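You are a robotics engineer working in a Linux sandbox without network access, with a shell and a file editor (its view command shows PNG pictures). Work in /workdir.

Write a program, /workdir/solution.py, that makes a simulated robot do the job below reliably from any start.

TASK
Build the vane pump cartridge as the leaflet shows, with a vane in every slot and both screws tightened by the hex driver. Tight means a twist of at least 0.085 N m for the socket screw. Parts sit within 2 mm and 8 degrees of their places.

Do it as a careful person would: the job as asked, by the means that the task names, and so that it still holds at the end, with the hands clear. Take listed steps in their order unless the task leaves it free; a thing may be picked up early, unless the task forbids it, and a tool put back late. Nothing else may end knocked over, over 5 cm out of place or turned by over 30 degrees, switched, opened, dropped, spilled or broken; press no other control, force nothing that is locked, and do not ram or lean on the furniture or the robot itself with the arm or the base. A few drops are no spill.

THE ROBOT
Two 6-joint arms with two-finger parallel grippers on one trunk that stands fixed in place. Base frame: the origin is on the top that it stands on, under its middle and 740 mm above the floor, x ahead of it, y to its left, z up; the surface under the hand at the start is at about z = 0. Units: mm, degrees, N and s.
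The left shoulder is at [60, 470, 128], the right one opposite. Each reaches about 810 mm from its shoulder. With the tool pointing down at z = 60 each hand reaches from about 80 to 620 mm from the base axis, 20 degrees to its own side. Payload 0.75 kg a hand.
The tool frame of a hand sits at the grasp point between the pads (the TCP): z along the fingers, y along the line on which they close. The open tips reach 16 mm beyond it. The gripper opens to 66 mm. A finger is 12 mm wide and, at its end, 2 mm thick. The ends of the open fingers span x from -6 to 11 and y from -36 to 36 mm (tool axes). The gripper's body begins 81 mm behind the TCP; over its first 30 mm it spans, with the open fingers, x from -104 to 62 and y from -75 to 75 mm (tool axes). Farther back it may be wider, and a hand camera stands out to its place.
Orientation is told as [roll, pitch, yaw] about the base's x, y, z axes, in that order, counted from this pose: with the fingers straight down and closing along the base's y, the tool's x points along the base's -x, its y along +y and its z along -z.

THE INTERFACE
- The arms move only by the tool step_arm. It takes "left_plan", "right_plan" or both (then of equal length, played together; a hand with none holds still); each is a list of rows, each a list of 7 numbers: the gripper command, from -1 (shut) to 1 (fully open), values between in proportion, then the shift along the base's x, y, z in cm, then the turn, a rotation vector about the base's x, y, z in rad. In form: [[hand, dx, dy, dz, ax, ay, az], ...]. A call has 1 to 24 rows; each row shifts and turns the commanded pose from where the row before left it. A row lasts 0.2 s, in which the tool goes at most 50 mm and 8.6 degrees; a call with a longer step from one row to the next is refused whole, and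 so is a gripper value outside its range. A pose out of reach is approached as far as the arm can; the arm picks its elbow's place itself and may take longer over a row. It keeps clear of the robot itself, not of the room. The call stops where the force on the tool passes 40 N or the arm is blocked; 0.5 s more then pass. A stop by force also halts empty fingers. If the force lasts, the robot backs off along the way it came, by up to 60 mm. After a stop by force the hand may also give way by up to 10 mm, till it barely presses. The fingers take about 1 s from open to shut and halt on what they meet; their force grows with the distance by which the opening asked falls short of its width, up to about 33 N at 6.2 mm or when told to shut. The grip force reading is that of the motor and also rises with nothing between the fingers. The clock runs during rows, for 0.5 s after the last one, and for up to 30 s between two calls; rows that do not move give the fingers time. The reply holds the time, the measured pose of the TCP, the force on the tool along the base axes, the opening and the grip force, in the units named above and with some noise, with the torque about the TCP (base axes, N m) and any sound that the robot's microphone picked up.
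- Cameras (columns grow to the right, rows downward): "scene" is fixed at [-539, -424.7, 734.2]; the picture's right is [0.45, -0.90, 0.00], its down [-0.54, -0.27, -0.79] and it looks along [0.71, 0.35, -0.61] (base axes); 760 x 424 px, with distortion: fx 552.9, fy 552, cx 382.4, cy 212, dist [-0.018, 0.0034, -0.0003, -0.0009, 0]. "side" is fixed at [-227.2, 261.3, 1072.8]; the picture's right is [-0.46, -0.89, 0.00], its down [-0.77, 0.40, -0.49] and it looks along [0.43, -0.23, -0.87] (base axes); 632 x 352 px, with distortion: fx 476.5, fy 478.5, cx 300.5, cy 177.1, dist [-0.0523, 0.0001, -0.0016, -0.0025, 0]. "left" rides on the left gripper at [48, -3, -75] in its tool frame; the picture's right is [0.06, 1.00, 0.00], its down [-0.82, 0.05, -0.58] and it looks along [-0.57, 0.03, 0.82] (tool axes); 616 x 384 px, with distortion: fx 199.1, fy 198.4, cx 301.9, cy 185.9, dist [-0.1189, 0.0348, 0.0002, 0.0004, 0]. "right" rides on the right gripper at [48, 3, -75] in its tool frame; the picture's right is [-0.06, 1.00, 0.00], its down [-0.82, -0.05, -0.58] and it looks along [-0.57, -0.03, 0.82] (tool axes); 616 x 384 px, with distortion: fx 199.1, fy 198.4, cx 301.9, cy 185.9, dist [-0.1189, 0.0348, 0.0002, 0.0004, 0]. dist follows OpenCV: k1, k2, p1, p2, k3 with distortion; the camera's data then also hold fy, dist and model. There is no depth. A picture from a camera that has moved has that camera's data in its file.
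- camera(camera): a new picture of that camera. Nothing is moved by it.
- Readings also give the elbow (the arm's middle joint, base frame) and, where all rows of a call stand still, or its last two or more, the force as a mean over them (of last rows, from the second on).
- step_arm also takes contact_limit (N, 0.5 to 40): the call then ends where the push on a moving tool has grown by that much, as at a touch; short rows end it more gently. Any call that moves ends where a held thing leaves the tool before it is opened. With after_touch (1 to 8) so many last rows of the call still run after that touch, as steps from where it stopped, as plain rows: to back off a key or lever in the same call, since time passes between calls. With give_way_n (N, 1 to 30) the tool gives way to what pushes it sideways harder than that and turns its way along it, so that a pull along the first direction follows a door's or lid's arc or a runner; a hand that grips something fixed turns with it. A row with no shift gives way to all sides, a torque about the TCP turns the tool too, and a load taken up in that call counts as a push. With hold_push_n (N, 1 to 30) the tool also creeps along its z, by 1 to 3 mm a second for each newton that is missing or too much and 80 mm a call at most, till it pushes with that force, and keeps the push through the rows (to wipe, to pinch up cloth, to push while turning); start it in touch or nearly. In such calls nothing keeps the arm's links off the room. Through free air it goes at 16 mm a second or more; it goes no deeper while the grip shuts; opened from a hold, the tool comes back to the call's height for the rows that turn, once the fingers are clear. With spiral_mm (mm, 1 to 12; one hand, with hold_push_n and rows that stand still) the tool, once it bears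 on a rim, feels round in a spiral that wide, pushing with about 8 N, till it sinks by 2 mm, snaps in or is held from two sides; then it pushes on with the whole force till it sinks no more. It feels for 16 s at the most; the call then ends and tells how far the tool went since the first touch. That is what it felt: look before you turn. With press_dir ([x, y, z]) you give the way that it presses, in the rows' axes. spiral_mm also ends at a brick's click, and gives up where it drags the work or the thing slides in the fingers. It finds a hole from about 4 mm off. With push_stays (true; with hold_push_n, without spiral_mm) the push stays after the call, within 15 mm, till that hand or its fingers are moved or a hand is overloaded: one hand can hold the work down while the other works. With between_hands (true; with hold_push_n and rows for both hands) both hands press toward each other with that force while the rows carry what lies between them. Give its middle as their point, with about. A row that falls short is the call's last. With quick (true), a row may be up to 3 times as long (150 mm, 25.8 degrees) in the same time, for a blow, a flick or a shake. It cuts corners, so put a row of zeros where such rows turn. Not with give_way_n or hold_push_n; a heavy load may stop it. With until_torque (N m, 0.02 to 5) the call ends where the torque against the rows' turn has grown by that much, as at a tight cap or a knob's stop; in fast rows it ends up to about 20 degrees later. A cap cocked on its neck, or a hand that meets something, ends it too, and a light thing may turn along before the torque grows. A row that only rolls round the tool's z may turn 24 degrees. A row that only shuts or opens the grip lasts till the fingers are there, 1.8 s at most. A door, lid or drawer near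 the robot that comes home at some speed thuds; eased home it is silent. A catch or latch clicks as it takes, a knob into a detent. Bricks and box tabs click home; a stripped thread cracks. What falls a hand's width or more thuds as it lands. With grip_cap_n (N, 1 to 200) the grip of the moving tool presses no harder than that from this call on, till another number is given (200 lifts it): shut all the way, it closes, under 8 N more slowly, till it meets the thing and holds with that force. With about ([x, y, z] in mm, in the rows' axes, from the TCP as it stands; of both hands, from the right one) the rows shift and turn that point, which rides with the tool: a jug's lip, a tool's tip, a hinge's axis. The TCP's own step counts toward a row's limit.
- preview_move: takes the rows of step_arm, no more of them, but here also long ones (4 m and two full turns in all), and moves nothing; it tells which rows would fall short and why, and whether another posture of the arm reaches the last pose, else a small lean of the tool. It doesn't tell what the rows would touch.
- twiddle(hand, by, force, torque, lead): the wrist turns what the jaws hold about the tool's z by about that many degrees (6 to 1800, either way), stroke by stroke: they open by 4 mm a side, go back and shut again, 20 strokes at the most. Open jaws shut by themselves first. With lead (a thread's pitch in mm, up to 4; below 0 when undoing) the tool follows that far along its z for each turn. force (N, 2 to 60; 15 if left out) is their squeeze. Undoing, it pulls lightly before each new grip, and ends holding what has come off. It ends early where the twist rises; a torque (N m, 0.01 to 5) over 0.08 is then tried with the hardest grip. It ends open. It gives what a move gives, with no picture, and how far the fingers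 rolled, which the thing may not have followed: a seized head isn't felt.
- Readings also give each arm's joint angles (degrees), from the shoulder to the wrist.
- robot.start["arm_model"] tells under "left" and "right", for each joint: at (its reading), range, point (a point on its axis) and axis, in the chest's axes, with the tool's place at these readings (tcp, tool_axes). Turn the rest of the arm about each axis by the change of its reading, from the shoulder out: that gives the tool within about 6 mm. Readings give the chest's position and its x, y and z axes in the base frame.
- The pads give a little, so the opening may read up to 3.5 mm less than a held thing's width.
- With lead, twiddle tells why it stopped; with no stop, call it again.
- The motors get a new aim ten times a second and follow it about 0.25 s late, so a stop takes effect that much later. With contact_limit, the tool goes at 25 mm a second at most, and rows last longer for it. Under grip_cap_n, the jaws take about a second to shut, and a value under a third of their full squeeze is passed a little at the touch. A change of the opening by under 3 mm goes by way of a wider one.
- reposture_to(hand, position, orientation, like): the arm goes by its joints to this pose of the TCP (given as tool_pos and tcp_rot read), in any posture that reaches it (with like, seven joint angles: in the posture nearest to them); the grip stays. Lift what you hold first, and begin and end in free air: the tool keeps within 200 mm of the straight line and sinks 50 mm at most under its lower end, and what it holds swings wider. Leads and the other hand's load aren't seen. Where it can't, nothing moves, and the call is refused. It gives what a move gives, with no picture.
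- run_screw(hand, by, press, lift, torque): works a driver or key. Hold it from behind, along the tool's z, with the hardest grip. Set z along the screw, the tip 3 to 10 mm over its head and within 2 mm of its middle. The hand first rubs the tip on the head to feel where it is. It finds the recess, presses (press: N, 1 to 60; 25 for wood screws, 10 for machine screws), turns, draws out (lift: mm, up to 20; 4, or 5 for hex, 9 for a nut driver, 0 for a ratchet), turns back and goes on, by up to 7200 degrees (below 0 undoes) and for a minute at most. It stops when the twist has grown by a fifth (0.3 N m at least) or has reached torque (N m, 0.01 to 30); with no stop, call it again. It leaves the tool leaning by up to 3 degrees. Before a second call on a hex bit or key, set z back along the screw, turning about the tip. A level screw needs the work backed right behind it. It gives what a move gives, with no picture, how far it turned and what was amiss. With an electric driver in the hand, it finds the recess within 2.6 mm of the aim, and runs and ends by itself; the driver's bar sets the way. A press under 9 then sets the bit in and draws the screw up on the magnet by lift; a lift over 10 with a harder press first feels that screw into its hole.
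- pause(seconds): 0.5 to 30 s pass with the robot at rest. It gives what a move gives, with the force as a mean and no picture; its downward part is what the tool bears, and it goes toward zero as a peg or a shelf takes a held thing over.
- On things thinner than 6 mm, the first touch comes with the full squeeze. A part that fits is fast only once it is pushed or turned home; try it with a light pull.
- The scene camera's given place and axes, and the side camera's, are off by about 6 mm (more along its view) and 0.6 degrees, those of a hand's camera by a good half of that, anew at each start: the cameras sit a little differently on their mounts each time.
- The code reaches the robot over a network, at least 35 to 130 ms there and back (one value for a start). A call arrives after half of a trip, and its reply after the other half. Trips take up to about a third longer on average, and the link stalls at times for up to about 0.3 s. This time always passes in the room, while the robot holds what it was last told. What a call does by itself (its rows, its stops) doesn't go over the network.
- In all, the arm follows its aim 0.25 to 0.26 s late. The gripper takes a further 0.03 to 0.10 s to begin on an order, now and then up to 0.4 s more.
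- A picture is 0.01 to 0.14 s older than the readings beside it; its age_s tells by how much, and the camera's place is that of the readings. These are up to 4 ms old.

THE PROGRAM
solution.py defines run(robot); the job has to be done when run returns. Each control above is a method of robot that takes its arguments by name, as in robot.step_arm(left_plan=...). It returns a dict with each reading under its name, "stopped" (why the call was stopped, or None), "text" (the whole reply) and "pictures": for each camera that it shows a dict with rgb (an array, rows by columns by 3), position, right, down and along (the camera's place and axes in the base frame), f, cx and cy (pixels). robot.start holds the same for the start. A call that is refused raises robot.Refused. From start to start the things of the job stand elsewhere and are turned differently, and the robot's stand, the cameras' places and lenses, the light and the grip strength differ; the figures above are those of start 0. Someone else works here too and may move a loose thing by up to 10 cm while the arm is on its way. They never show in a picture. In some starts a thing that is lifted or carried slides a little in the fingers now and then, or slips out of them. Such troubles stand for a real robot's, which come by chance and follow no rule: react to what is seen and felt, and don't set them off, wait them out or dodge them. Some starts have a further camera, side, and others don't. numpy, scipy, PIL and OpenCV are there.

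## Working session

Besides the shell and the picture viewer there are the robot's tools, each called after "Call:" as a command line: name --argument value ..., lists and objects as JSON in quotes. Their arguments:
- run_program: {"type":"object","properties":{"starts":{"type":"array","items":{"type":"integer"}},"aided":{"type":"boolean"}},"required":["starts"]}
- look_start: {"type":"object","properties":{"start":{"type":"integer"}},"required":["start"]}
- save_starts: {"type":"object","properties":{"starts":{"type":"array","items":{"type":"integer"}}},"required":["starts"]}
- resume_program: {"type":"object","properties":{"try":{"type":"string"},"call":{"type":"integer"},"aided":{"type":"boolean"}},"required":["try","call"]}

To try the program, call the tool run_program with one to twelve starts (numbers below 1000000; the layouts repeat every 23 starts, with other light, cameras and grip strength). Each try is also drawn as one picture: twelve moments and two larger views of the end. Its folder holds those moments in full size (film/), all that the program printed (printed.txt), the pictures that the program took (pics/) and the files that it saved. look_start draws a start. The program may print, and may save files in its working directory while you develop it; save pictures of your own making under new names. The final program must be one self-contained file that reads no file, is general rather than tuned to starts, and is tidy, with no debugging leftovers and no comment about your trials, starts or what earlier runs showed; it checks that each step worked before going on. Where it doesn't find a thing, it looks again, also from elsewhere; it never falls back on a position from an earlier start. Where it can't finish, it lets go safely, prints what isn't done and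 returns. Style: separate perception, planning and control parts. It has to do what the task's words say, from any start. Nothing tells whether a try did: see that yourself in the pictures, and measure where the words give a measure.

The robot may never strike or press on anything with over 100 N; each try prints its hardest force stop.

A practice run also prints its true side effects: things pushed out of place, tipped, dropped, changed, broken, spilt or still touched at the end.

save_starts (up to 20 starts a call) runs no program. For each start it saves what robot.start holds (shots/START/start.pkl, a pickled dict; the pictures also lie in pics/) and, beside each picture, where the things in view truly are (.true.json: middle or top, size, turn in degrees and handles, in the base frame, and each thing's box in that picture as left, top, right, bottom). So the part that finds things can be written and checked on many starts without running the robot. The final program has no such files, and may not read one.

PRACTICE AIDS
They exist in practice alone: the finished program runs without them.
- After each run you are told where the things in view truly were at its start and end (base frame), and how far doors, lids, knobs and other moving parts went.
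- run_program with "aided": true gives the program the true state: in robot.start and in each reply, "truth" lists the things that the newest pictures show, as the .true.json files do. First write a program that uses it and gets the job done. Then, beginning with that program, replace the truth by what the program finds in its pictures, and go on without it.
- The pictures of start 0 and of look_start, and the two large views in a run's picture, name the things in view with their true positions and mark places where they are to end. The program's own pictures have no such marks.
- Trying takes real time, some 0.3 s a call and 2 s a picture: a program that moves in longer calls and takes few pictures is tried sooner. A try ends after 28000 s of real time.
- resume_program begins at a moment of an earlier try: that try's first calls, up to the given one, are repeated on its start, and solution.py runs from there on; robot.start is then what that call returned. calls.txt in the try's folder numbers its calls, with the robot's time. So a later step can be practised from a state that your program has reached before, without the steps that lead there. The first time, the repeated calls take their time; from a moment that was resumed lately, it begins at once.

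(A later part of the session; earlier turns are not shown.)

```bash
cd /workdir && cat src/d_belief.py src/d_search.py src/d_w_held.py src/d_x_bench.py
```

```text
# ============================================================================
# PERCEPTION: WHERE THINGS LIE BY AN ARM'S READINGS
# ============================================================================

JOINT_ERROR = np.array([0.6, 0.7, 0.9, 1.5, 2.0, 2.5])  # lasting offsets of the joints' readings
JOINT_WANDER = np.array([0.08, 0.2, 0.25, 0.25, 0.3, 0.3])  # offsets that change with the posture
POSTURE_SCALE = np.array([40.0, 20.0, 30.0, 25.0, 30.0, 120.0])
TOOL_ERROR = np.array([1.0, 1.0, 1.0, 0.6, 0.6, 0.6])
JOINT_PLAY = np.array([0.04, 0.06, 0.08, 0.22, 0.22, 0.15])  # offsets that change with each long move
LOAD_ERROR = np.array([0.02, 0.3, 0.4, 0.3, 0.4, 0.05])  # further offsets under a heavy part
SIGHTING_NOISE = np.array([0.12, 0.12, 0.25, 0.2, 0.2, 0.12])


@dataclass(eq=False)
class Place:
    """A thing's rough pose on the bench; doubt is the variance of its x, y and yaw so far."""
    pose: np.ndarray
    doubt: np.ndarray

    def loosen(self, shift, turn):
        self.doubt = self.doubt + np.square([shift, shift, turn])


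@dataclass
class Stance:
    """An arm at a pose, the heavy part that it holds, and the count of its long moves."""
    side: str
    tool: np.ndarray
    load: str
    visit: int


class Sighting:
    """A place as an arm in some stance reads it; with no stance, the place itself."""

    def __init__(self, stance, place):
        self.stance, self.place, self.doubt = stance, place, place.doubt
        if stance:
            tool, point = stance.tool, place.pose[:3, 3]
            self.angles = joint_angles(stance.side, tool)
            self.by_joint = joint_jacobian(stance.side, tool, point)
            self.by_tool = TOOL_ERROR * np.c_[np.vstack([tool[:3, :3], np.zeros((3, 3))]),
                                              by_turns(tool[:3, 3], tool[:3, :3].T, point)]

    def covariance(self, other):
        result, mine, theirs = np.zeros((6, 6)), self.stance, other.stance
        if mine and theirs and mine.side == theirs.side:
            alike = np.exp(-0.5 * np.sum(((self.angles - other.angles) / POSTURE_SCALE) ** 2))
            same_load = mine.load is not None and mine.load == theirs.load
            variance = (JOINT_ERROR ** 2 + alike * JOINT_WANDER ** 2 + same_load * LOAD_ERROR ** 2
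                        + (mine.visit == theirs.visit) * JOINT_PLAY ** 2)
            result += (self.by_joint * variance) @ other.by_joint.T + self.by_tool @ other.by_tool.T
        if self.place is other.place:
            x, y, yaw = np.minimum(self.doubt, other.doubt)
            result += np.diag([x, y, 0.1, 0.02, 0.02, yaw])
        return result


class Belief:
    """A Gaussian process over all sightings: the arms' errors and the things' places together."""

    def __init__(self):
        self.sightings = []
        self.factor = np.zeros((0, 0))  # Cholesky factor of the sightings' covariance
        self.whitened = np.zeros(0)

    def _condition(self, sighting):
        links = np.zeros((0, 6))
        if self.sightings:
            cross = np.vstack([old.covariance(sighting) for old in self.sightings])
            links = solve_triangular(self.factor, cross, lower=True, check_finite=False)
        return links, links.T @ self.whitened, sighting.covariance(sighting) - links.T @ links

    def expect(self, sighting):
        """The thing's pose as that arm reads it in that posture, and the covariance of it."""
        _, mean, covariance = self._condition(sighting)
        return nudged(sighting.place.pose, mean), covariance + np.diag(SIGHTING_NOISE ** 2)

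    def learn(self, sighting, fit):
        links, mean, covariance = self._condition(sighting)
        surprise = step_between(sighting.place.pose, fit.pose) + fit.step - mean
        corner = np.linalg.cholesky(covariance + np.diag(SIGHTING_NOISE ** 2) + inv(fit.weight))
        self.factor = np.block([[self.factor, np.zeros_like(links)], [links.T, corner]])
        self.whitened = np.r_[self.whitened, solve_triangular(corner, surprise, lower=True)]
        self.sightings.append(sighting)


# ============================================================================
# PERCEPTION: FINDING THINGS ANYWHERE ON THE BENCH
# ============================================================================

BENCH_X, BENCH_Y = (-180.0, 420.0), (-480.0, 480.0)
BLUE, STEEL, BRASS, ORANGE = (-9, -0.45), (-0.4, 0.12), (0.1, 9), (0.45, 9)  # ranges of tint


def patch_ring(radius, z):
    return arc(radius, z)[::4, :3]


def patch_rows(length, y, z):
    return np.array(list(itertools.product(np.linspace(8 - length / 2, length / 2 - 8, 7), (-y, y), [z])))


@dataclass
class Looks:
    """How a thing looks: its edges, its radius, the turn after which it looks the same
    again, and patches (points, range of tint)."""
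    shape: Shape
    size: float
    period: float
    patches: list

    def tint_share(self, picture, pose, shifts=(0, 0, 0)):
        """The share of the patches' visible points that have their tint, for each shift."""
        right = shown = 0
        for points, (low, high) in self.patches:
            where = picture.index(picture.project(carried(pose, points) + np.reshape(shifts, (-1, 1, 3))))
            tint, free = picture.tint[where], picture.free[where]
            right, shown = right + (free * (tint > low) * (tint < high)).sum(1), shown + free.sum(1)
        return right / (shown + 1)

    def merit(self, picture, fit):
        return fit.hits / (fit.shown + 40) * (0.5 + 0.5 * self.tint_share(picture, fit.pose)[0])


def rough_poses(picture, looks, taken, count=2):
    """The most promising poses of a standing thing in a picture, away from the taken spots."""
    tile = 60.0
    shifts = np.array(list(itertools.product(*[symmetric_range(tile / 2, 4)] * 2, [0])))
    turns = np.arange(0, looks.period, 6 if looks.size > DISC_RADIUS else looks.period / 3)
    guesses = []
    for x, y in itertools.product(np.arange(*BENCH_X, tile) + tile / 2, np.arange(*BENCH_Y, tile) + tile / 2):
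        if norm(picture.camera[:2, 3] - (x, y)) > max(1.15 * picture.camera[2, 3], 220):
            continue
        near = shifts[picture.shows(shifts + (x, y, 10))]
        for spot in taken:
            near = near[norm(near[:, :2] + (x, y) - spot, axis=1) > DISC_RADIUS]
        for turn in turns if len(near) else ():
            pose = upright(x, y, 0, turn)
            tints = looks.tint_share(picture, pose, near)
            likely = tints > 0.4
            if likely.any():
                scores = picture.match(looks.shape, pose, near[likely], slack=4, most=70) * (1 + tints[likely])
                guesses.append((scores.max(), frame(near[likely][scores.argmax()]) @ pose))
    chosen = []
    for score, pose in sorted(guesses, key=lambda guess: -guess[0]):
        if len(chosen) < count and all(norm((pose - other)[:2, 3]) > 30 for _, other in chosen):
            chosen.append((score, pose))
    return chosen


def find_anywhere(pictures, looks, taken, count=6):
    """The best fit of a thing in the pictures, as (merit, picture, fit)."""
    rough = [(score, picture, pose) for picture in pictures
             for score, pose in rough_poses(picture, looks, taken)]
    covariance = np.diag([3, 3, 6, 2.5, 2.5, 3 if looks.size > DISC_RADIUS else looks.period / 6]) ** 2
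    found = [(0.0, None, None)]
    for _, picture, pose in sorted(rough, key=lambda guess: -guess[0])[:count]:
        for turn in (0, 180) if looks.period > 180 else (0,):
            fit = locate(picture, looks.shape, turned(pose, turn), covariance, looks.size)
            found.append((looks.merit(picture, fit), picture, fit))
    return max(found, key=lambda candidate: candidate[0])


# ============================================================================
# PERCEPTION: THE THING IN THE HAND
# Its pose is given in the tool frame.
# ============================================================================

DISC_SIZES = {"port plate": DISC_RADIUS, "cam ring": DISC_RADIUS, "rotor": ROTOR_RADIUS, "top plate": DISC_RADIUS}
DRIVER_CAP = Shape([arc(8.7, DRIVER_LENGTH, span=(start, start + 360)) for start in (0, 6)])


def in_tool_axes(tool, spread):
    """The covariance of a pose that is unsure by the spread along and about the tool's axes."""
    axes = np.kron(np.eye(2), tool[:3, :3])
    return axes @ np.diag(spread) ** 2 @ axes.T


def held_disc(picture, name, pose):
    tool = picture.stance.tool
    fit = locate(picture, SHAPES[name], tool @ pose, np.diag([1.5, 1.5, 1.5, 1.5, 1.5, 2.5]) ** 2, DISC_SIZES[name])
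    say('  held', name, fit.hits, fit.shown, step_between(pose, inv(tool) @ fit.pose))  # dev
    return inv(tool) @ fit.pose if fit.share > 0.55 else None


def rod_end(picture, line):
    """The pixel at which a thin rod ends, on a line of pixels that runs up along it."""
    def strip(pixels, across, along):
        return np.mean([cv2.remap(picture.smooth, np.float32(pixels + shift)[None], None, cv2.INTER_CUBIC)[0]
                        for shift in itertools.product(across, along)], 0)

    def contrast(pixels, along):
        middle = strip(pixels, (-1, 0, 1), along)
        return np.minimum(*(norm(middle - strip(pixels, [side], along), axis=1) for side in (-5, 5)))

    ending = np.max([contrast(line + (aside, 0), (1.5, 2.5, 3.5, 4.5))
                     - 3 * contrast(line + (aside, 0), (-1.5, -2.5, -3.5)) for aside in (-1.5, 0, 1.5)], 0)
    end = line[ending.argmax()]
    shifts = symmetric_range(2.5, 0.1)[:, None] * (1, 0)
    flanks = [norm(strip(end + shifts, [side + 1.5], range(2, 10))
                   - strip(end + shifts, [side - 1.5], range(2, 10)), axis=1) for side in (-3.2, 3.2)]
    line = line + shifts[np.prod(flanks, 0).argmax()]
    edge = norm(strip(line, (-1, 0, 1), [0.75]) - strip(line, (-1, 0, 1), [-0.75]), axis=1)
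    return line[(edge * (abs(line[:, 1] - end[1]) < 2)).argmax()]


def point_at(picture, pixel, z):
    """The point of the tool frame at this z that shows at the pixel."""
    point = np.array([0, 0, z], float)
    for _ in range(4):
        near = picture.project(carried(picture.stance.tool, point + np.array([(0, 0, 0), (1, 0, 0), (0, 1, 0)])))
        point[:2] += np.linalg.solve((near[1:] - near[0]).T, pixel - near[0])
    return point


def rod_pose(pose, foot, toward):
    """A rod's pose moved to a new foot and leant toward a point, without spinning it."""
    lean = np.cross(pose[:3, 2], (toward - foot) / norm(toward - foot))
    return nudged(pose, np.r_[foot - pose[:3, 3], np.degrees(lean)])


def held_driver(picture, pose):
    """The bit's end gives the driver's lean, and the handle's cap how far it has slid."""
    tool, length, rim = picture.stance.tool, pose[2, 3], np.array([BIT_RADIUS - 0.2, 0, 0])
    line = symmetric_range(9, 0.1)[:, None] * (1, 0, 0) + rim + (0, 0, length)
    end = rod_end(picture, picture.project(carried(tool, line)))
    poses = [tool @ rod_pose(pose, point_at(picture, end, length + slide) - rim, np.array([0, 0, TIP_Z / 2]))
             for slide in symmetric_range(14, 0.5)]
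    start = max(poses, key=lambda guess: picture.match(DRIVER_CAP, guess, (0, 0, 0), slack=5)[0])
    fit = refine(picture, DRIVER_CAP, start, in_tool_axes(tool, [0.02, 0.02, 2, 0.5, 0.2, 0.1]), start, (4, 3, 2, 1.5))
    fitted = inv(tool) @ fit.pose
    tip = point_at(picture, end, fitted[2, 3]) - rim
    say('  held driver', fit.hits, fit.shown, tip)  # dev
    return rod_pose(pose, tip, carried(fitted, (0, 0, DRIVER_LENGTH))) if fit.share > 0.6 else None


def hide_held(picture, name, pose):
    pose, before = picture.stance.tool @ pose, picture.free.copy()
    for piece in BODIES[name]:
        picture.hide_solid(carried(pose, piece))
    if name == "cam ring":
        for z in (0, RING_HEIGHT):
            bore = picture.project(carried(pose, arc(BORE_RADIUS - 1.5, z, oval=BORE_OVAL)[:, :3]))
            before &= cv2.fillPoly(np.zeros_like(before), [np.int32(bore + 0.5)], 1)
        picture.free |= before


# ============================================================================
# PERCEPTION: THE STATE OF THE BENCH
# ============================================================================

THINGS = ("screw block", "vane block", "port plate", "cam ring", "rotor", "top plate")
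STOCKED_IN = {"pin": "screw block", "screw": "screw block", "hex driver": "screw block", "vane": "vane block"}
GOOD_SHARE, FAIR_MERIT = 0.55, 0.45


def apart(pose, other, shift, turn):
    step = step_between(pose, other)
    return norm(step[:2]) > shift or abs(step[5]) > turn


class Bench:
    """Where things stand, what is left in the blocks and what is built on the port plate."""

    def __init__(self):
        self.belief = Belief()
        self.places = {}
        self.stock = {"pin": list(PIN_SOCKETS), "screw": list(SCREW_SOCKETS),
                      "vane": list(VANE_SOCKETS), "hex driver": [DRIVER_SOCKET]}
        self.built = {name: [] for name in ("pin", "rotor", "cam ring", "vane", "top plate", "screw")}
        self.spin = 0.0  # the rotor's turn on the port plate

    def looks(self, name):
        if name == "port plate":
            return self._cartridge_looks()
        if name in DISC_SIZES:
            patch = {"cam ring": (34, RING_HEIGHT), "rotor": (18, RING_HEIGHT), "top plate": (28, FLANGE_HEIGHT)}
            return Looks(SHAPES[name], DISC_SIZES[name], 36 if name == "rotor" else 180,
                         [(patch_ring(*patch[name]), STEEL)])
        shape = sum((SHAPES[kind].at(socket) for kind, block in STOCKED_IN.items() if block == name
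                     for socket in self.stock[kind]), SHAPES[name])
        length, width, height = TRAY_SIZE if name == "vane block" else BLOCK_SIZE
        patches = [(patch_rows(length, width / 2 - 7, height), BLUE)]
        if name == "screw block" and self.stock["hex driver"]:
            patches.append((carried(DRIVER_SOCKET, [(0, 0, z) for z in range(76, 122, 15)]), ORANGE))
        return Looks(shape, length / 2, 180 if name == "vane block" else 360, patches)

    def _cartridge_looks(self):
        on_plate = upright(z=PORT_HEIGHT)
        if self.built["top plate"]:
            shape = (SHAPES["top plate"].at(upright(z=RING_TOP))
                     + Shape([arc(DISC_RADIUS, z, facing=1) for z in (0, PORT_HEIGHT)]))
            return Looks(shape, DISC_RADIUS, 180, [(patch_ring(28, STACK_TOP), STEEL)])
        shape, face, tint = SHAPES["port plate"], PORT_HEIGHT, BRASS
        if self.built["cam ring"]:
            shape, face, tint = (RING_FACE + disc_wall(RING_HEIGHT, 41.9)).at(on_plate), RING_TOP, STEEL
        for seat in self.built["pin"]:
            shape += Shape(SHAPES["pin"].edges, posts=[(0, 0, PIN_RADIUS, face - seat[2, 3], PIN_LENGTH - 1)]).at(seat)
        if self.built["rotor"]:
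            shape += ROTOR_BORE.at(on_plate)
        return Looks(shape, DISC_RADIUS, 180, [(patch_ring(29, face), tint)])

    def pose(self, name):
        """Where a thing most likely truly stands."""
        return flattened(self.belief.expect(Sighting(None, self.places[name]))[0])

    def expect(self, stance, name):
        return self.belief.expect(Sighting(stance, self.places[name]))

    def learn(self, stance, name, fit):
        """Takes in a fit; a thing that turns up far from its place gets a new one."""
        blank = Place(flattened(fit.pose), np.zeros(3))
        pose = flattened(blank.pose @ inv(self.belief.expect(Sighting(stance, blank))[0]) @ fit.pose)
        if name not in self.places or apart(self.places[name].pose, pose, 12, 5):
            self.places[name] = Place(pose, np.square([15.0, 15.0, 6.0]))
        expected, covariance = self.expect(stance, name)
        surprise = step_between(expected, fit.pose)
        if (surprise ** 2 > 12 * np.diag(covariance))[[0, 1, 5]].any():
            self.places[name].loosen(norm(surprise[:2]), abs(surprise[5]))
        self.belief.learn(Sighting(stance, self.places[name]), fit)

    def track(self, picture, name):
        """The fit of a thing near where it is expected, or None."""
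        looks = self.looks(name)
        expected, covariance = self.expect(picture.stance, name)
        fit = locate(picture, looks.shape, expected, 2 * covariance, looks.size)
        say('  look', name, fit.hits, fit.shown, step_between(expected, fit.pose), np.sqrt(np.diag(covariance)))  # dev
        note(picture, [(looks.shape, fit.pose)], name)  # dev
        if fit.share < GOOD_SHARE or fit.hits < 30:
            return None
        self.learn(picture.stance, name, fit)
        return fit

    def find(self, pictures, name):
        """Seeks a thing all over the pictures; tells whether it was found."""
        looks = self.looks(name)
        taken = [self.pose(other)[:2, 3] for other in self.places if other != name]
        merit, picture, fit = find_anywhere(pictures, looks, taken)
        say('  find', name, round(merit, 2), fit and (fit.hits, fit.shown, fit.pose[:3, 3], yaw_of(fit.pose)))  # dev
        if merit < FAIR_MERIT:
            return False
        if name in self.places:
            turn = yaw_of(self.places[name].pose) - yaw_of(fit.pose)
            fit.pose = fit.pose @ upright(yaw=turn - wrapped(turn, looks.period))
        self.learn(picture.stance, name, fit)
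        for other in pictures:
            if other is not picture and other.shows(fit.pose[:3, 3]) and norm((other.camera - fit.pose)[:2, 3]) < 260:
                self.track(other, name)
        return True

    def track_spin(self, picture, plate):
        """Follows the rotor's turn; tells whether its slots show where they should."""
        turn, fit = best_turn(picture, ROTOR_SLOTS, plate @ upright(z=PORT_HEIGHT, yaw=self.spin), 18)
        say('  spin', round(self.spin + turn, 1), fit.hits, fit.shown)  # dev
        if fit.share > GOOD_SHARE:
            self.spin += turn
        return fit.share > GOOD_SHARE
```

```bash
cd /workdir && cat src/e_plan.py src/e_z_handling.py src/f_control.py
```

```text
# ============================================================================
# PLANNING: REACH AND ROOM
# Obstacles are upright cylinders (x, y, radius, foot, top).
# ============================================================================

HAND_BODY = np.vstack([box_points((-34, 34), (-75, 75), (-115, -81), 18),
                       box_points((-104, -34), (-25, 25), (-150, -100), 18),
                       box_points((36, 64), (-16, 16), (-100, -66), 18),
                       box_points((-40, 40), (-40, 40), (-240, -130), 30)])
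STAND = np.array([(0, 0, 52, 0, 45), (0, 0, 42, 45, 95)]
                 + [(-0.4 * (z - 70), 0, 26, z, z + 30) for z in range(95, 520, 30)]
                 + [(*shoulder[:2], *size) for shoulder in SHOULDERS.values()
                    for size in ((105, 0, 12), (64, 0, 165))])


def hand_points(opening):
    fingers = [(x, sign * (opening / 2 + out), TIP_Z - up)
               for up in (0, 6, 12, 20, 30, 42, 56, 70, 84) for sign in (-1, 1)
               for x in (-1.5 - 0.3 * up, TIP_X, 8.2 + 0.2 * up) for out in (0, 2 + 0.45 * up)]
    return np.vstack([HAND_BODY, fingers])


def clearance(points, obstacles):
    """The least distance between any of the points and any of the obstacles."""
    x, y, radius, foot, top = np.transpose(obstacles)[:, :, None]
    beside = np.hypot(points[:, 0] - x, points[:, 1] - y) - radius
    return float(np.maximum(beside, np.maximum(points[:, 2] - top, foot - points[:, 2])).min())


def stretch(side, tool):
    """The distance from shoulder to wrist, as a share of the longest possible."""
    return norm(wrist_of(tool) - SHOULDERS[side]) / (UPPER_ARM + FOREARM)


def joint_room(side, tool):
    angles = joint_angles(side, tool)
    return float(np.minimum(angles - JOINT_LOW, JOINT_HIGH - angles).min())


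def swing(side, start, end):
    """The turn about the vertical between two tool poses, the way that the wrist can roll."""
    change = joint_angles(side, end) - joint_angles(side, start)
    by_joints = change[0] - change[5]
    return by_joints + wrapped(bearing(end[:, 1]) - bearing(start[:, 1]) - by_joints)


def glide(side, start, end, stride, turn_stride=7.5):
    """Even steps from one tool pose to the other, without the first."""
    yaw = swing(side, start, end)
    step = step_between(start, turned(end, -yaw))
    count = int(max(norm(step[:3]) / stride, (abs(yaw) + norm(step[3:])) / turn_stride)) + 1
    return [turned(nudged(start, step * share), yaw * share) for share in np.arange(1, count + 1) / count]


def bulk(bench, name, worked_on):
    """A thing as obstacles in its own frame; of the thing worked on, only what stands out."""
    def posts(sockets, radius, length):
        return [(*socket[:2, 3], radius, 0, socket[2, 3] + length) for socket in sockets]

    if name == "screw block":
        driver = posts(bench.stock["hex driver"], HANDLE_RADIUS + 1, DRIVER_LENGTH)
        return driver if worked_on else (
            driver + [(x, 0, 24, 0, BLOCK_SIZE[2]) for x in range(-85, 86, 34)]
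            + posts([DRIVER_SOCKET], COLLAR_RADIUS, COLLAR_TOP)
            + posts(bench.stock["pin"] + bench.stock["screw"], HEAD_RADIUS, SCREW_LENGTH))
    if worked_on:
        return posts(bench.built["pin"], PIN_RADIUS, PIN_LENGTH - 1) if name == "port plate" else []
    if name == "vane block":
        return posts(VANE_SOCKETS, 18, VANE_HEIGHT)
    if name == "port plate":
        return [(0, 0, DISC_RADIUS, 0, RING_TOP + HUB_TOP if bench.built["top plate"] else STACK_TOP)]
    return [(0, 0, DISC_SIZES[name], 0, HUB_TOP)]


def in_reach(side, tool):
    """The pose, drawn toward the shoulder as far as need be."""
    inward = polar(3, bearing(SHOULDERS[side] - tool[:3, 3]))
    for _ in range(100):
        if stretch(side, tool) > 0.985:
            tool = upright(*inward) @ tool
    return tool


class Planner:
    """Judges poses and finds ways among the things on the bench.

    Beyond the span of the things along x, room is left for a leaflet that leans away.
    """

    def __init__(self, bench, worked_on=None):
        poses = {name: bench.pose(name) for name in bench.places}
        obstacles = [drum for name, pose in poses.items()
                     for drum in Shape(drums=bulk(bench, name, name == worked_on)).at(pose).drums]
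        along_x = [0, 260] + [pose[0, 3] for pose in poses.values()] + [drum[0] for drum in obstacles]
        self.obstacles = np.vstack([STAND, np.reshape(obstacles, (-1, 5))])
        self.span = (min(along_x) - 60, max(along_x) + 60)

    def room(self, tool, body):
        points = carried(tool, body)
        lean = 0.45 * points[:, 2] + 1000 * (points[:, 2] > 285)
        to_ends = np.minimum(points[:, 0] - self.span[0], self.span[1] - points[:, 0]) + lean
        return min(clearance(points, self.obstacles), float(to_ends.min()))

    def cost(self, side, tool, body):
        """How awkward it is to work at a pose and to rise from it; 100 or more is not to be tried."""
        above = raised(tool, 45)
        if stretch(side, above) > 0.985 or min(joint_room(side, tool), joint_room(side, above)) < 8:
            return 1000.0
        room = min(self.room(tool, body), self.room(above, body))
        body_room = min(self.room(tool, HAND_BODY), self.room(above, HAND_BODY))
        return (100 * (room < 1) + max(0.0, 8 - room) + 0.04 * max(0.0, 32 - body_room) ** 2
                + 200 * max(0.0, stretch(side, tool) - 0.88) + 0.005 * abs(joint_angles(side, tool)[5]))

    def way(self, side, start, end, body):
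        """Poses to pass: up, across (round an obstacle if need be), and down at the end."""
        low = max(start[2, 3], end[2, 3])
        across = np.r_[polar(1, bearing(end[:, 3] - start[:, 3]) + 90), 0]
        options = sorted(itertools.product((0, 15, 30, 45, 60, 90, 120, 160), (0, 60, -60, 130, -130)),
                         key=lambda option: option[0] + 0.3 * abs(option[1]))
        best_room, best = -np.inf, None
        for rise, detour in options:
            first, last = (raised(pose, low + rise - pose[2, 3]) for pose in (start, end))
            straight = [first] + glide(side, first, last, 25)
            middle = [frame(detour * across) @ straight[len(straight) // 2]] if detour else []
            corners = [in_reach(side, pose) for pose in (first, *middle, last)]
            passed = [pose for a, b in zip(corners, corners[1:]) for pose in glide(side, a, b, 25, 15)]
            room = min(self.room(pose, body) for pose in corners[:1] + passed)
            if room > best_room + 2:
                best_room, best = room, corners + [end]
            if room >= 20:
                break
        return best


# ============================================================================
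# PLANNING: GRIPS, SEATS AND THE PLACE OF WORK
# ============================================================================

def grip_pose(tip_height, yaw, x=0.0):
    """The tool, pointing down, with the middle of its fingertips at (x, 0, tip_height)."""
    return upright(x, 0, tip_height, yaw) @ DOWN @ frame((-TIP_X, 0, -TIP_Z))


@dataclass
class Handling:
    """How a part is taken and fitted."""
    grips: list  # poses of the tool in the part's frame
    widths: tuple  # the range in which the opening reads with the part in the fingers
    opening: float  # of the fingers as they come down round the part and as they let go
    height: float
    drawn: float  # how far it stands in its block
    mouth: float  # how high above its seat it first meets the cartridge
    plunge: float  # how far it is led on from there
    overdrive: float  # how far the command may run ahead of the tool on that way
    aside: float  # how far the hand draws back to see past the part


HANDLING = {
    "port plate": Handling([grip_pose(17, yaw) for yaw in range(0, 360, 30)], (12, 18), 34, SHAFT_TOP,
                           drawn=0, mouth=4, plunge=4, overdrive=9, aside=0),
    "pin": Handling([grip_pose(26, yaw) for yaw in range(0, 360, 30)], (5, 9), 22, PIN_LENGTH,
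                    drawn=14, mouth=10, plunge=10, overdrive=6, aside=0),
    "rotor": Handling([grip_pose(8, yaw + 18) for yaw in SLOT_ANGLES], (42, 49), 60, RING_HEIGHT,
                      drawn=0, mouth=18, plunge=18, overdrive=8, aside=40),
    "cam ring": Handling([upright(yaw=side) @ grip_pose(5, yaw, 33 if side % 180 else 34.5)
                          for side in range(0, 360, 90) for yaw in (90, 270)], (12, 21), 30, RING_HEIGHT,
                         drawn=0, mouth=30, plunge=13, overdrive=8, aside=60),
    "vane": Handling([grip_pose(12, yaw) for yaw in (0, 180)], (0.8, 4), 14, VANE_HEIGHT,
                     drawn=6, mouth=20, plunge=10, overdrive=4, aside=0),
    "top plate": Handling([grip_pose(13, yaw) for yaw in range(0, 360, 30)], (32, 39), 52, HUB_TOP,
                          drawn=0, mouth=10, plunge=10, overdrive=9, aside=60),
    "screw": Handling([grip_pose(33, yaw) for yaw in range(0, 360, 15)], (7, 11), 22, SCREW_LENGTH,
                      drawn=14, mouth=30, plunge=29, overdrive=5, aside=0),
    "hex driver": Handling([grip_pose(84, yaw) @ frame((TIP_X, 0, 0)) for yaw in range(15, 360, 30)],
                           (19, 26), 44, DRIVER_LENGTH, drawn=30, mouth=30, plunge=28, overdrive=4, aside=20),
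}
REACH_WITH_DRIVER, REACH_WITH_PART = 515.0, 535.0  # from a shoulder, along the bench
DRIVER_ASIDE = 22.0  # the bit shows against the bare bench this far out from a screw


def nearest_side(pose):
    return min(SHOULDERS, key=lambda side: norm(SHOULDERS[side] - pose[:3, 3]))


def seats(bench, kind, number):
    """The poses, all as good as each other, in which a part may end."""
    if kind == "pin":
        return [upright(*PIN_HOLES[number], SOCKET_FLOOR, yaw) for yaw in range(0, 360, 20)]
    if kind == "screw":
        return [upright(*SCREW_HOLES[number], PORT_HEIGHT, yaw) for yaw in range(0, 360, 20)]
    if kind == "vane":
        slot = bench.spin + SLOT_ANGLES[number]
        bore = BORE_RADIUS + BORE_OVAL * np.cos(np.radians(2 * slot))
        return [upright(yaw=slot) @ upright(min(18.9, 6.2 + bore / 2), 0, PORT_HEIGHT, yaw) for yaw in (0, 180)]
    if kind == "rotor":
        return [upright(z=PORT_HEIGHT, yaw=yaw) for yaw in SLOT_ANGLES]
    return [upright(z=PORT_HEIGHT if kind == "cam ring" else RING_TOP, yaw=yaw) for yaw in (0, 180)]


def view_cost(tool):
    """Favours a tool pose, in the work's frame, that has the camera over the work's middle."""
    return norm(carried(tool, (40, 0, 0))[:2]) / 25


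def work_spot(bench):
    """Where the port plate is best built on: clear of the rest, and in easy reach of its arms.

    On a new spot it is turned to have both screws equally far from the arm that tightens them.
    """
    plate = bench.pose("port plate")
    spots = np.vstack([plate[:2, 3], list(itertools.product(range(125, 251, 5), range(-160, 161, 5)))])
    cost = 0.03 * norm(spots - plate[:2, 3], axis=1)
    cost[1:] += 8
    for name in set(THINGS) - {"port plate"}:
        pose = bench.pose(name)
        cost += np.maximum(0, norm(spots - SHOULDERS[nearest_side(pose)][:2], axis=1) - REACH_WITH_PART)
        x, y, radius, _, top = np.transpose(Shape(drums=bulk(bench, name, False)).at(pose).drums)[:, :, None]
        gaps = np.hypot(spots[:, 0] - x, spots[:, 1] - y) - radius - DISC_RADIUS
        cost += 1000 * (gaps.min(0) < 8) + 3 * np.maximum(0, 22 - gaps.min(0))
        cost += 0.5 * (np.maximum(0, 90 - gaps) * (top > 100)).max(0)
    shoulder = SHOULDERS[nearest_side(bench.pose("screw block"))][:2]
    reach = norm(spots - shoulder, axis=1) + 15
    beside = polar(norm(SCREW_HOLES[0]) + DRIVER_ASIDE, yaw_of(plate) + bearing(SCREW_HOLES[0]))
    reach[0] = max(norm(spots[0] + sign * beside - shoulder) for sign in (-1, 1))
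    best = (cost + np.maximum(0, reach - REACH_WITH_DRIVER)).argmin()
    return upright(*spots[best], 0, bearing(spots[best] - shoulder) + 90 - bearing(SCREW_HOLES[0])) if best else plate


def survey_pose(side, x, y, height=300):
    """The tool with its camera at a point, looking down and toward the middle of the bench."""
    tool = upright(yaw=-90 * np.sign(SHOULDERS[side][1])) @ DOWN @ frame(turn=(0, 7, 0))
    return frame((x, y, height) - (tool @ CAMERA_MOUNTS[side])[:3, 3]) @ tool


def survey_poses(side, second_round=False):
    views = (((60, 300), (110, 90), (210, 130), (280, 300)) if second_round
             else ((220, 380), (130, 270), (130, 160), (150, 50)))
    return [survey_pose(side, x, y * np.sign(SHOULDERS[side][1])) for x, y in views]


def rest_pose(side):
    return upright(250, 0.93 * SHOULDERS[side][1], 220) @ DOWN


# ============================================================================
# CONTROL
# ============================================================================

FULL_OPENING = 66.0
MOST_ROWS = 24


def joint_lag(side, tool, heading):
    """By how much the joints trail their command, under gravity and by friction."""
    reach = norm((wrist_of(tool) - SHOULDERS[side])[:2]) / 100
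    by_gravity = np.array([0, -0.3, -0.18, 0, 0.2, 0]) * (reach - 3)
    return by_gravity + heading * np.array([0, 0.18 * reach, 0.46, 0, 0.28, 0])


class Link:
    """The robot and its newest readings."""

    def __init__(self, robot):
        self.robot, self.readings = robot, dict(robot.start)

    def call(self, control, **arguments):
        reply = getattr(self.robot, control)(**arguments)
        self.readings.update(reply)
        return reply


@dataclass
class Held:
    """A thing in the fingers: its pose in the tool frame, and the opening that it gave."""
    name: str
    pose: np.ndarray
    width: float


class Arm:
    """One arm. aim is where it is meant to be, sent its command, tool what the readings give."""

    def __init__(self, link, side):
        self.link, self.side = link, side
        self.aim = self.sent = upright(*self.tool[:3, 3], bearing(self.tool[:, 1]) - 90) @ DOWN
        self.heading = np.zeros(6)  # which way each joint last went
        self.asked_opening = FULL_OPENING
        self.mount = CAMERA_MOUNTS[side]
        self.visit = 0
        self.held = None

    def reading(self, name):
        return self.link.readings[f"{self.side}_{name}"]

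    @property
    def tool(self):
        turn = Rotation.from_euler("xyz", self.reading("tcp_rot"), degrees=True)
        return frame(self.reading("tool_pos"), turn.as_rotvec(degrees=True)) @ DOWN

    @property
    def opening(self):
        return float(self.reading("grip_width"))

    @property
    def body(self):
        """The hand and what it holds, as points in the tool frame."""
        if not self.held:
            return hand_points(max(self.opening, self.asked_opening))
        return np.vstack([hand_points(self.opening), carried(self.held.pose, np.vstack(BODIES[self.held.name]))])

    def stance(self, tool):
        load = self.held.name if self.held and self.held.name in DISC_SIZES else None
        return Stance(self.side, tool, load, self.visit)

    def shoot(self):
        return self.link.call("camera", camera=self.side)["pictures"][self.side]

    def _send(self, steps):
        """Plays one row for each step of the command; tells whether all of them ran."""
        grip = 2 * self.asked_opening / FULL_OPENING - 1
        rows = [np.r_[grip, step[:3] / 10, np.radians(step[3:])].tolist() for step in steps]
        reply = self.link.call("step_arm", **{f"{self.side}_plan": rows})
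        cut_short = bool(reply["stopped"]) or any("out of reach" in key for key in reply)
        if cut_short:
            self.aim = self.sent = self.tool
        if self.held and self.opening < 0.45 * self.held.width:
            lost, self.held = self.held, None
            raise Dropped(lost.name, self.tool @ lost.pose)
        return not cut_short

    def _advance(self, aim):
        """The step of the command that leads the tool to the next aim, the joints' lag included."""
        change = joint_angles(self.side, aim) - joint_angles(self.side, self.aim)
        if norm(change) < 1e-6:
            return np.zeros(6)
        self.heading = np.clip(self.heading + change / 0.25, -1, 1)
        lead = joint_jacobian(self.side, aim, aim[:3, 3]) @ joint_lag(self.side, aim, self.heading)
        step = step_between(self.sent, nudged(aim, lead))
        step *= min(1, 49 / (norm(step[:3]) + 1e-9), 8.5 / (norm(step[3:]) + 1e-9))
        self.aim, self.sent = aim, nudged(self.sent, step)
        return step

    def play(self, aims):
        return all(self._send([self._advance(aim) for aim in aims[first:first + MOST_ROWS]])
                   for first in range(0, len(aims), MOST_ROWS))

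    def grip(self, opening):
        self.held, self.asked_opening = None, min(opening, FULL_OPENING)
        self.play([self.aim])

    def follow(self, corners):
        """Moves through the corners, slowing at each."""
        aims = [self.aim]
        for corner in corners:
            if norm(step_between(aims[-1], corner)) > 0.5:
                aims += glide(self.side, aims[-1], corner, 30) + [corner]
        self.visit += 1
        if not self.play(aims[1:]):
            raise Setback(f"the {self.side} arm was stopped on its way")

    def rise(self, height, stride=10):
        """Shifts the aim straight up, or down."""
        return self.play(glide(self.side, self.aim, in_reach(self.side, raised(self.aim, height)), stride))

    def settle(self, goal, slack, tries=7):
        """Brings the fingertips, or the foot of what they hold, to the goal by the readings.

        Friction makes small corrections stick, so each one is a fresh descent from above.
        """
        foot = frame(self.held.pose[:3, 3] if self.held else (TIP_X, 0, TIP_Z))
        for attempt in range(tries + 1):
            miss = step_between(self.tool @ foot, goal @ foot)
            allowed = slack * (1 + 0.12 * attempt)
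            if norm(miss[:2]) < allowed and abs(miss[2]) < 1 + allowed and norm(miss[3:]) < 0.6 + allowed:
                say('   settled', attempt, miss)  # dev
                return True
            if attempt == tries or (attempt > 1 and miss[2] < -4 - allowed):
                break
            gain = 1.0 if attempt == 0 else np.where(abs(miss) > 1.5, 0.9, 0.6)
            aim = nudged(self.aim @ foot, gain * miss) @ inv(foot)
            if not self.play(glide(self.side, self.aim, in_reach(self.side, raised(aim, 20)), 30)
                             + [raised(aim, height) for height in (12, 6, 0, 0)]):
                break
        say('   UNSETTLED', attempt, miss)  # dev
        return False

    def lower(self, depth, overdrive, stride=8):
        """Sinks by depth, or till the command has run ahead by overdrive; gives how far it sank."""
        start, sunk, pushed = self.tool[2, 3], 0.0, 0.0
        while sunk < depth - 1 and pushed - sunk < overdrive:
            step = max(2.0, min(stride, depth - sunk, overdrive + 2 - (pushed - sunk)))
            if not self.rise(-step, 3):
                break
            sunk, pushed = start - self.tool[2, 3], pushed + step
        say('   lowered', round(depth, 1), round(sunk, 1), round(pushed, 1), self.reading('contact_force'))  # dev
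        return sunk

    def roll(self, angle):
        """Rolls the wrist alone; gives by how many degrees it trails, which grows with the twist."""
        count = int(abs(angle) / 15) + 1
        step = np.r_[0, 0, 0, self.sent[:3, 2] * angle / count]
        self.aim, self.sent = self.aim @ upright(yaw=angle), self.sent @ upright(yaw=angle)
        if not self._send([step] * count):
            raise Setback(f"the {self.side} wrist was stopped")
        return joint_angles(self.side, self.sent)[5] - self.reading("joint angles")[-1]
```

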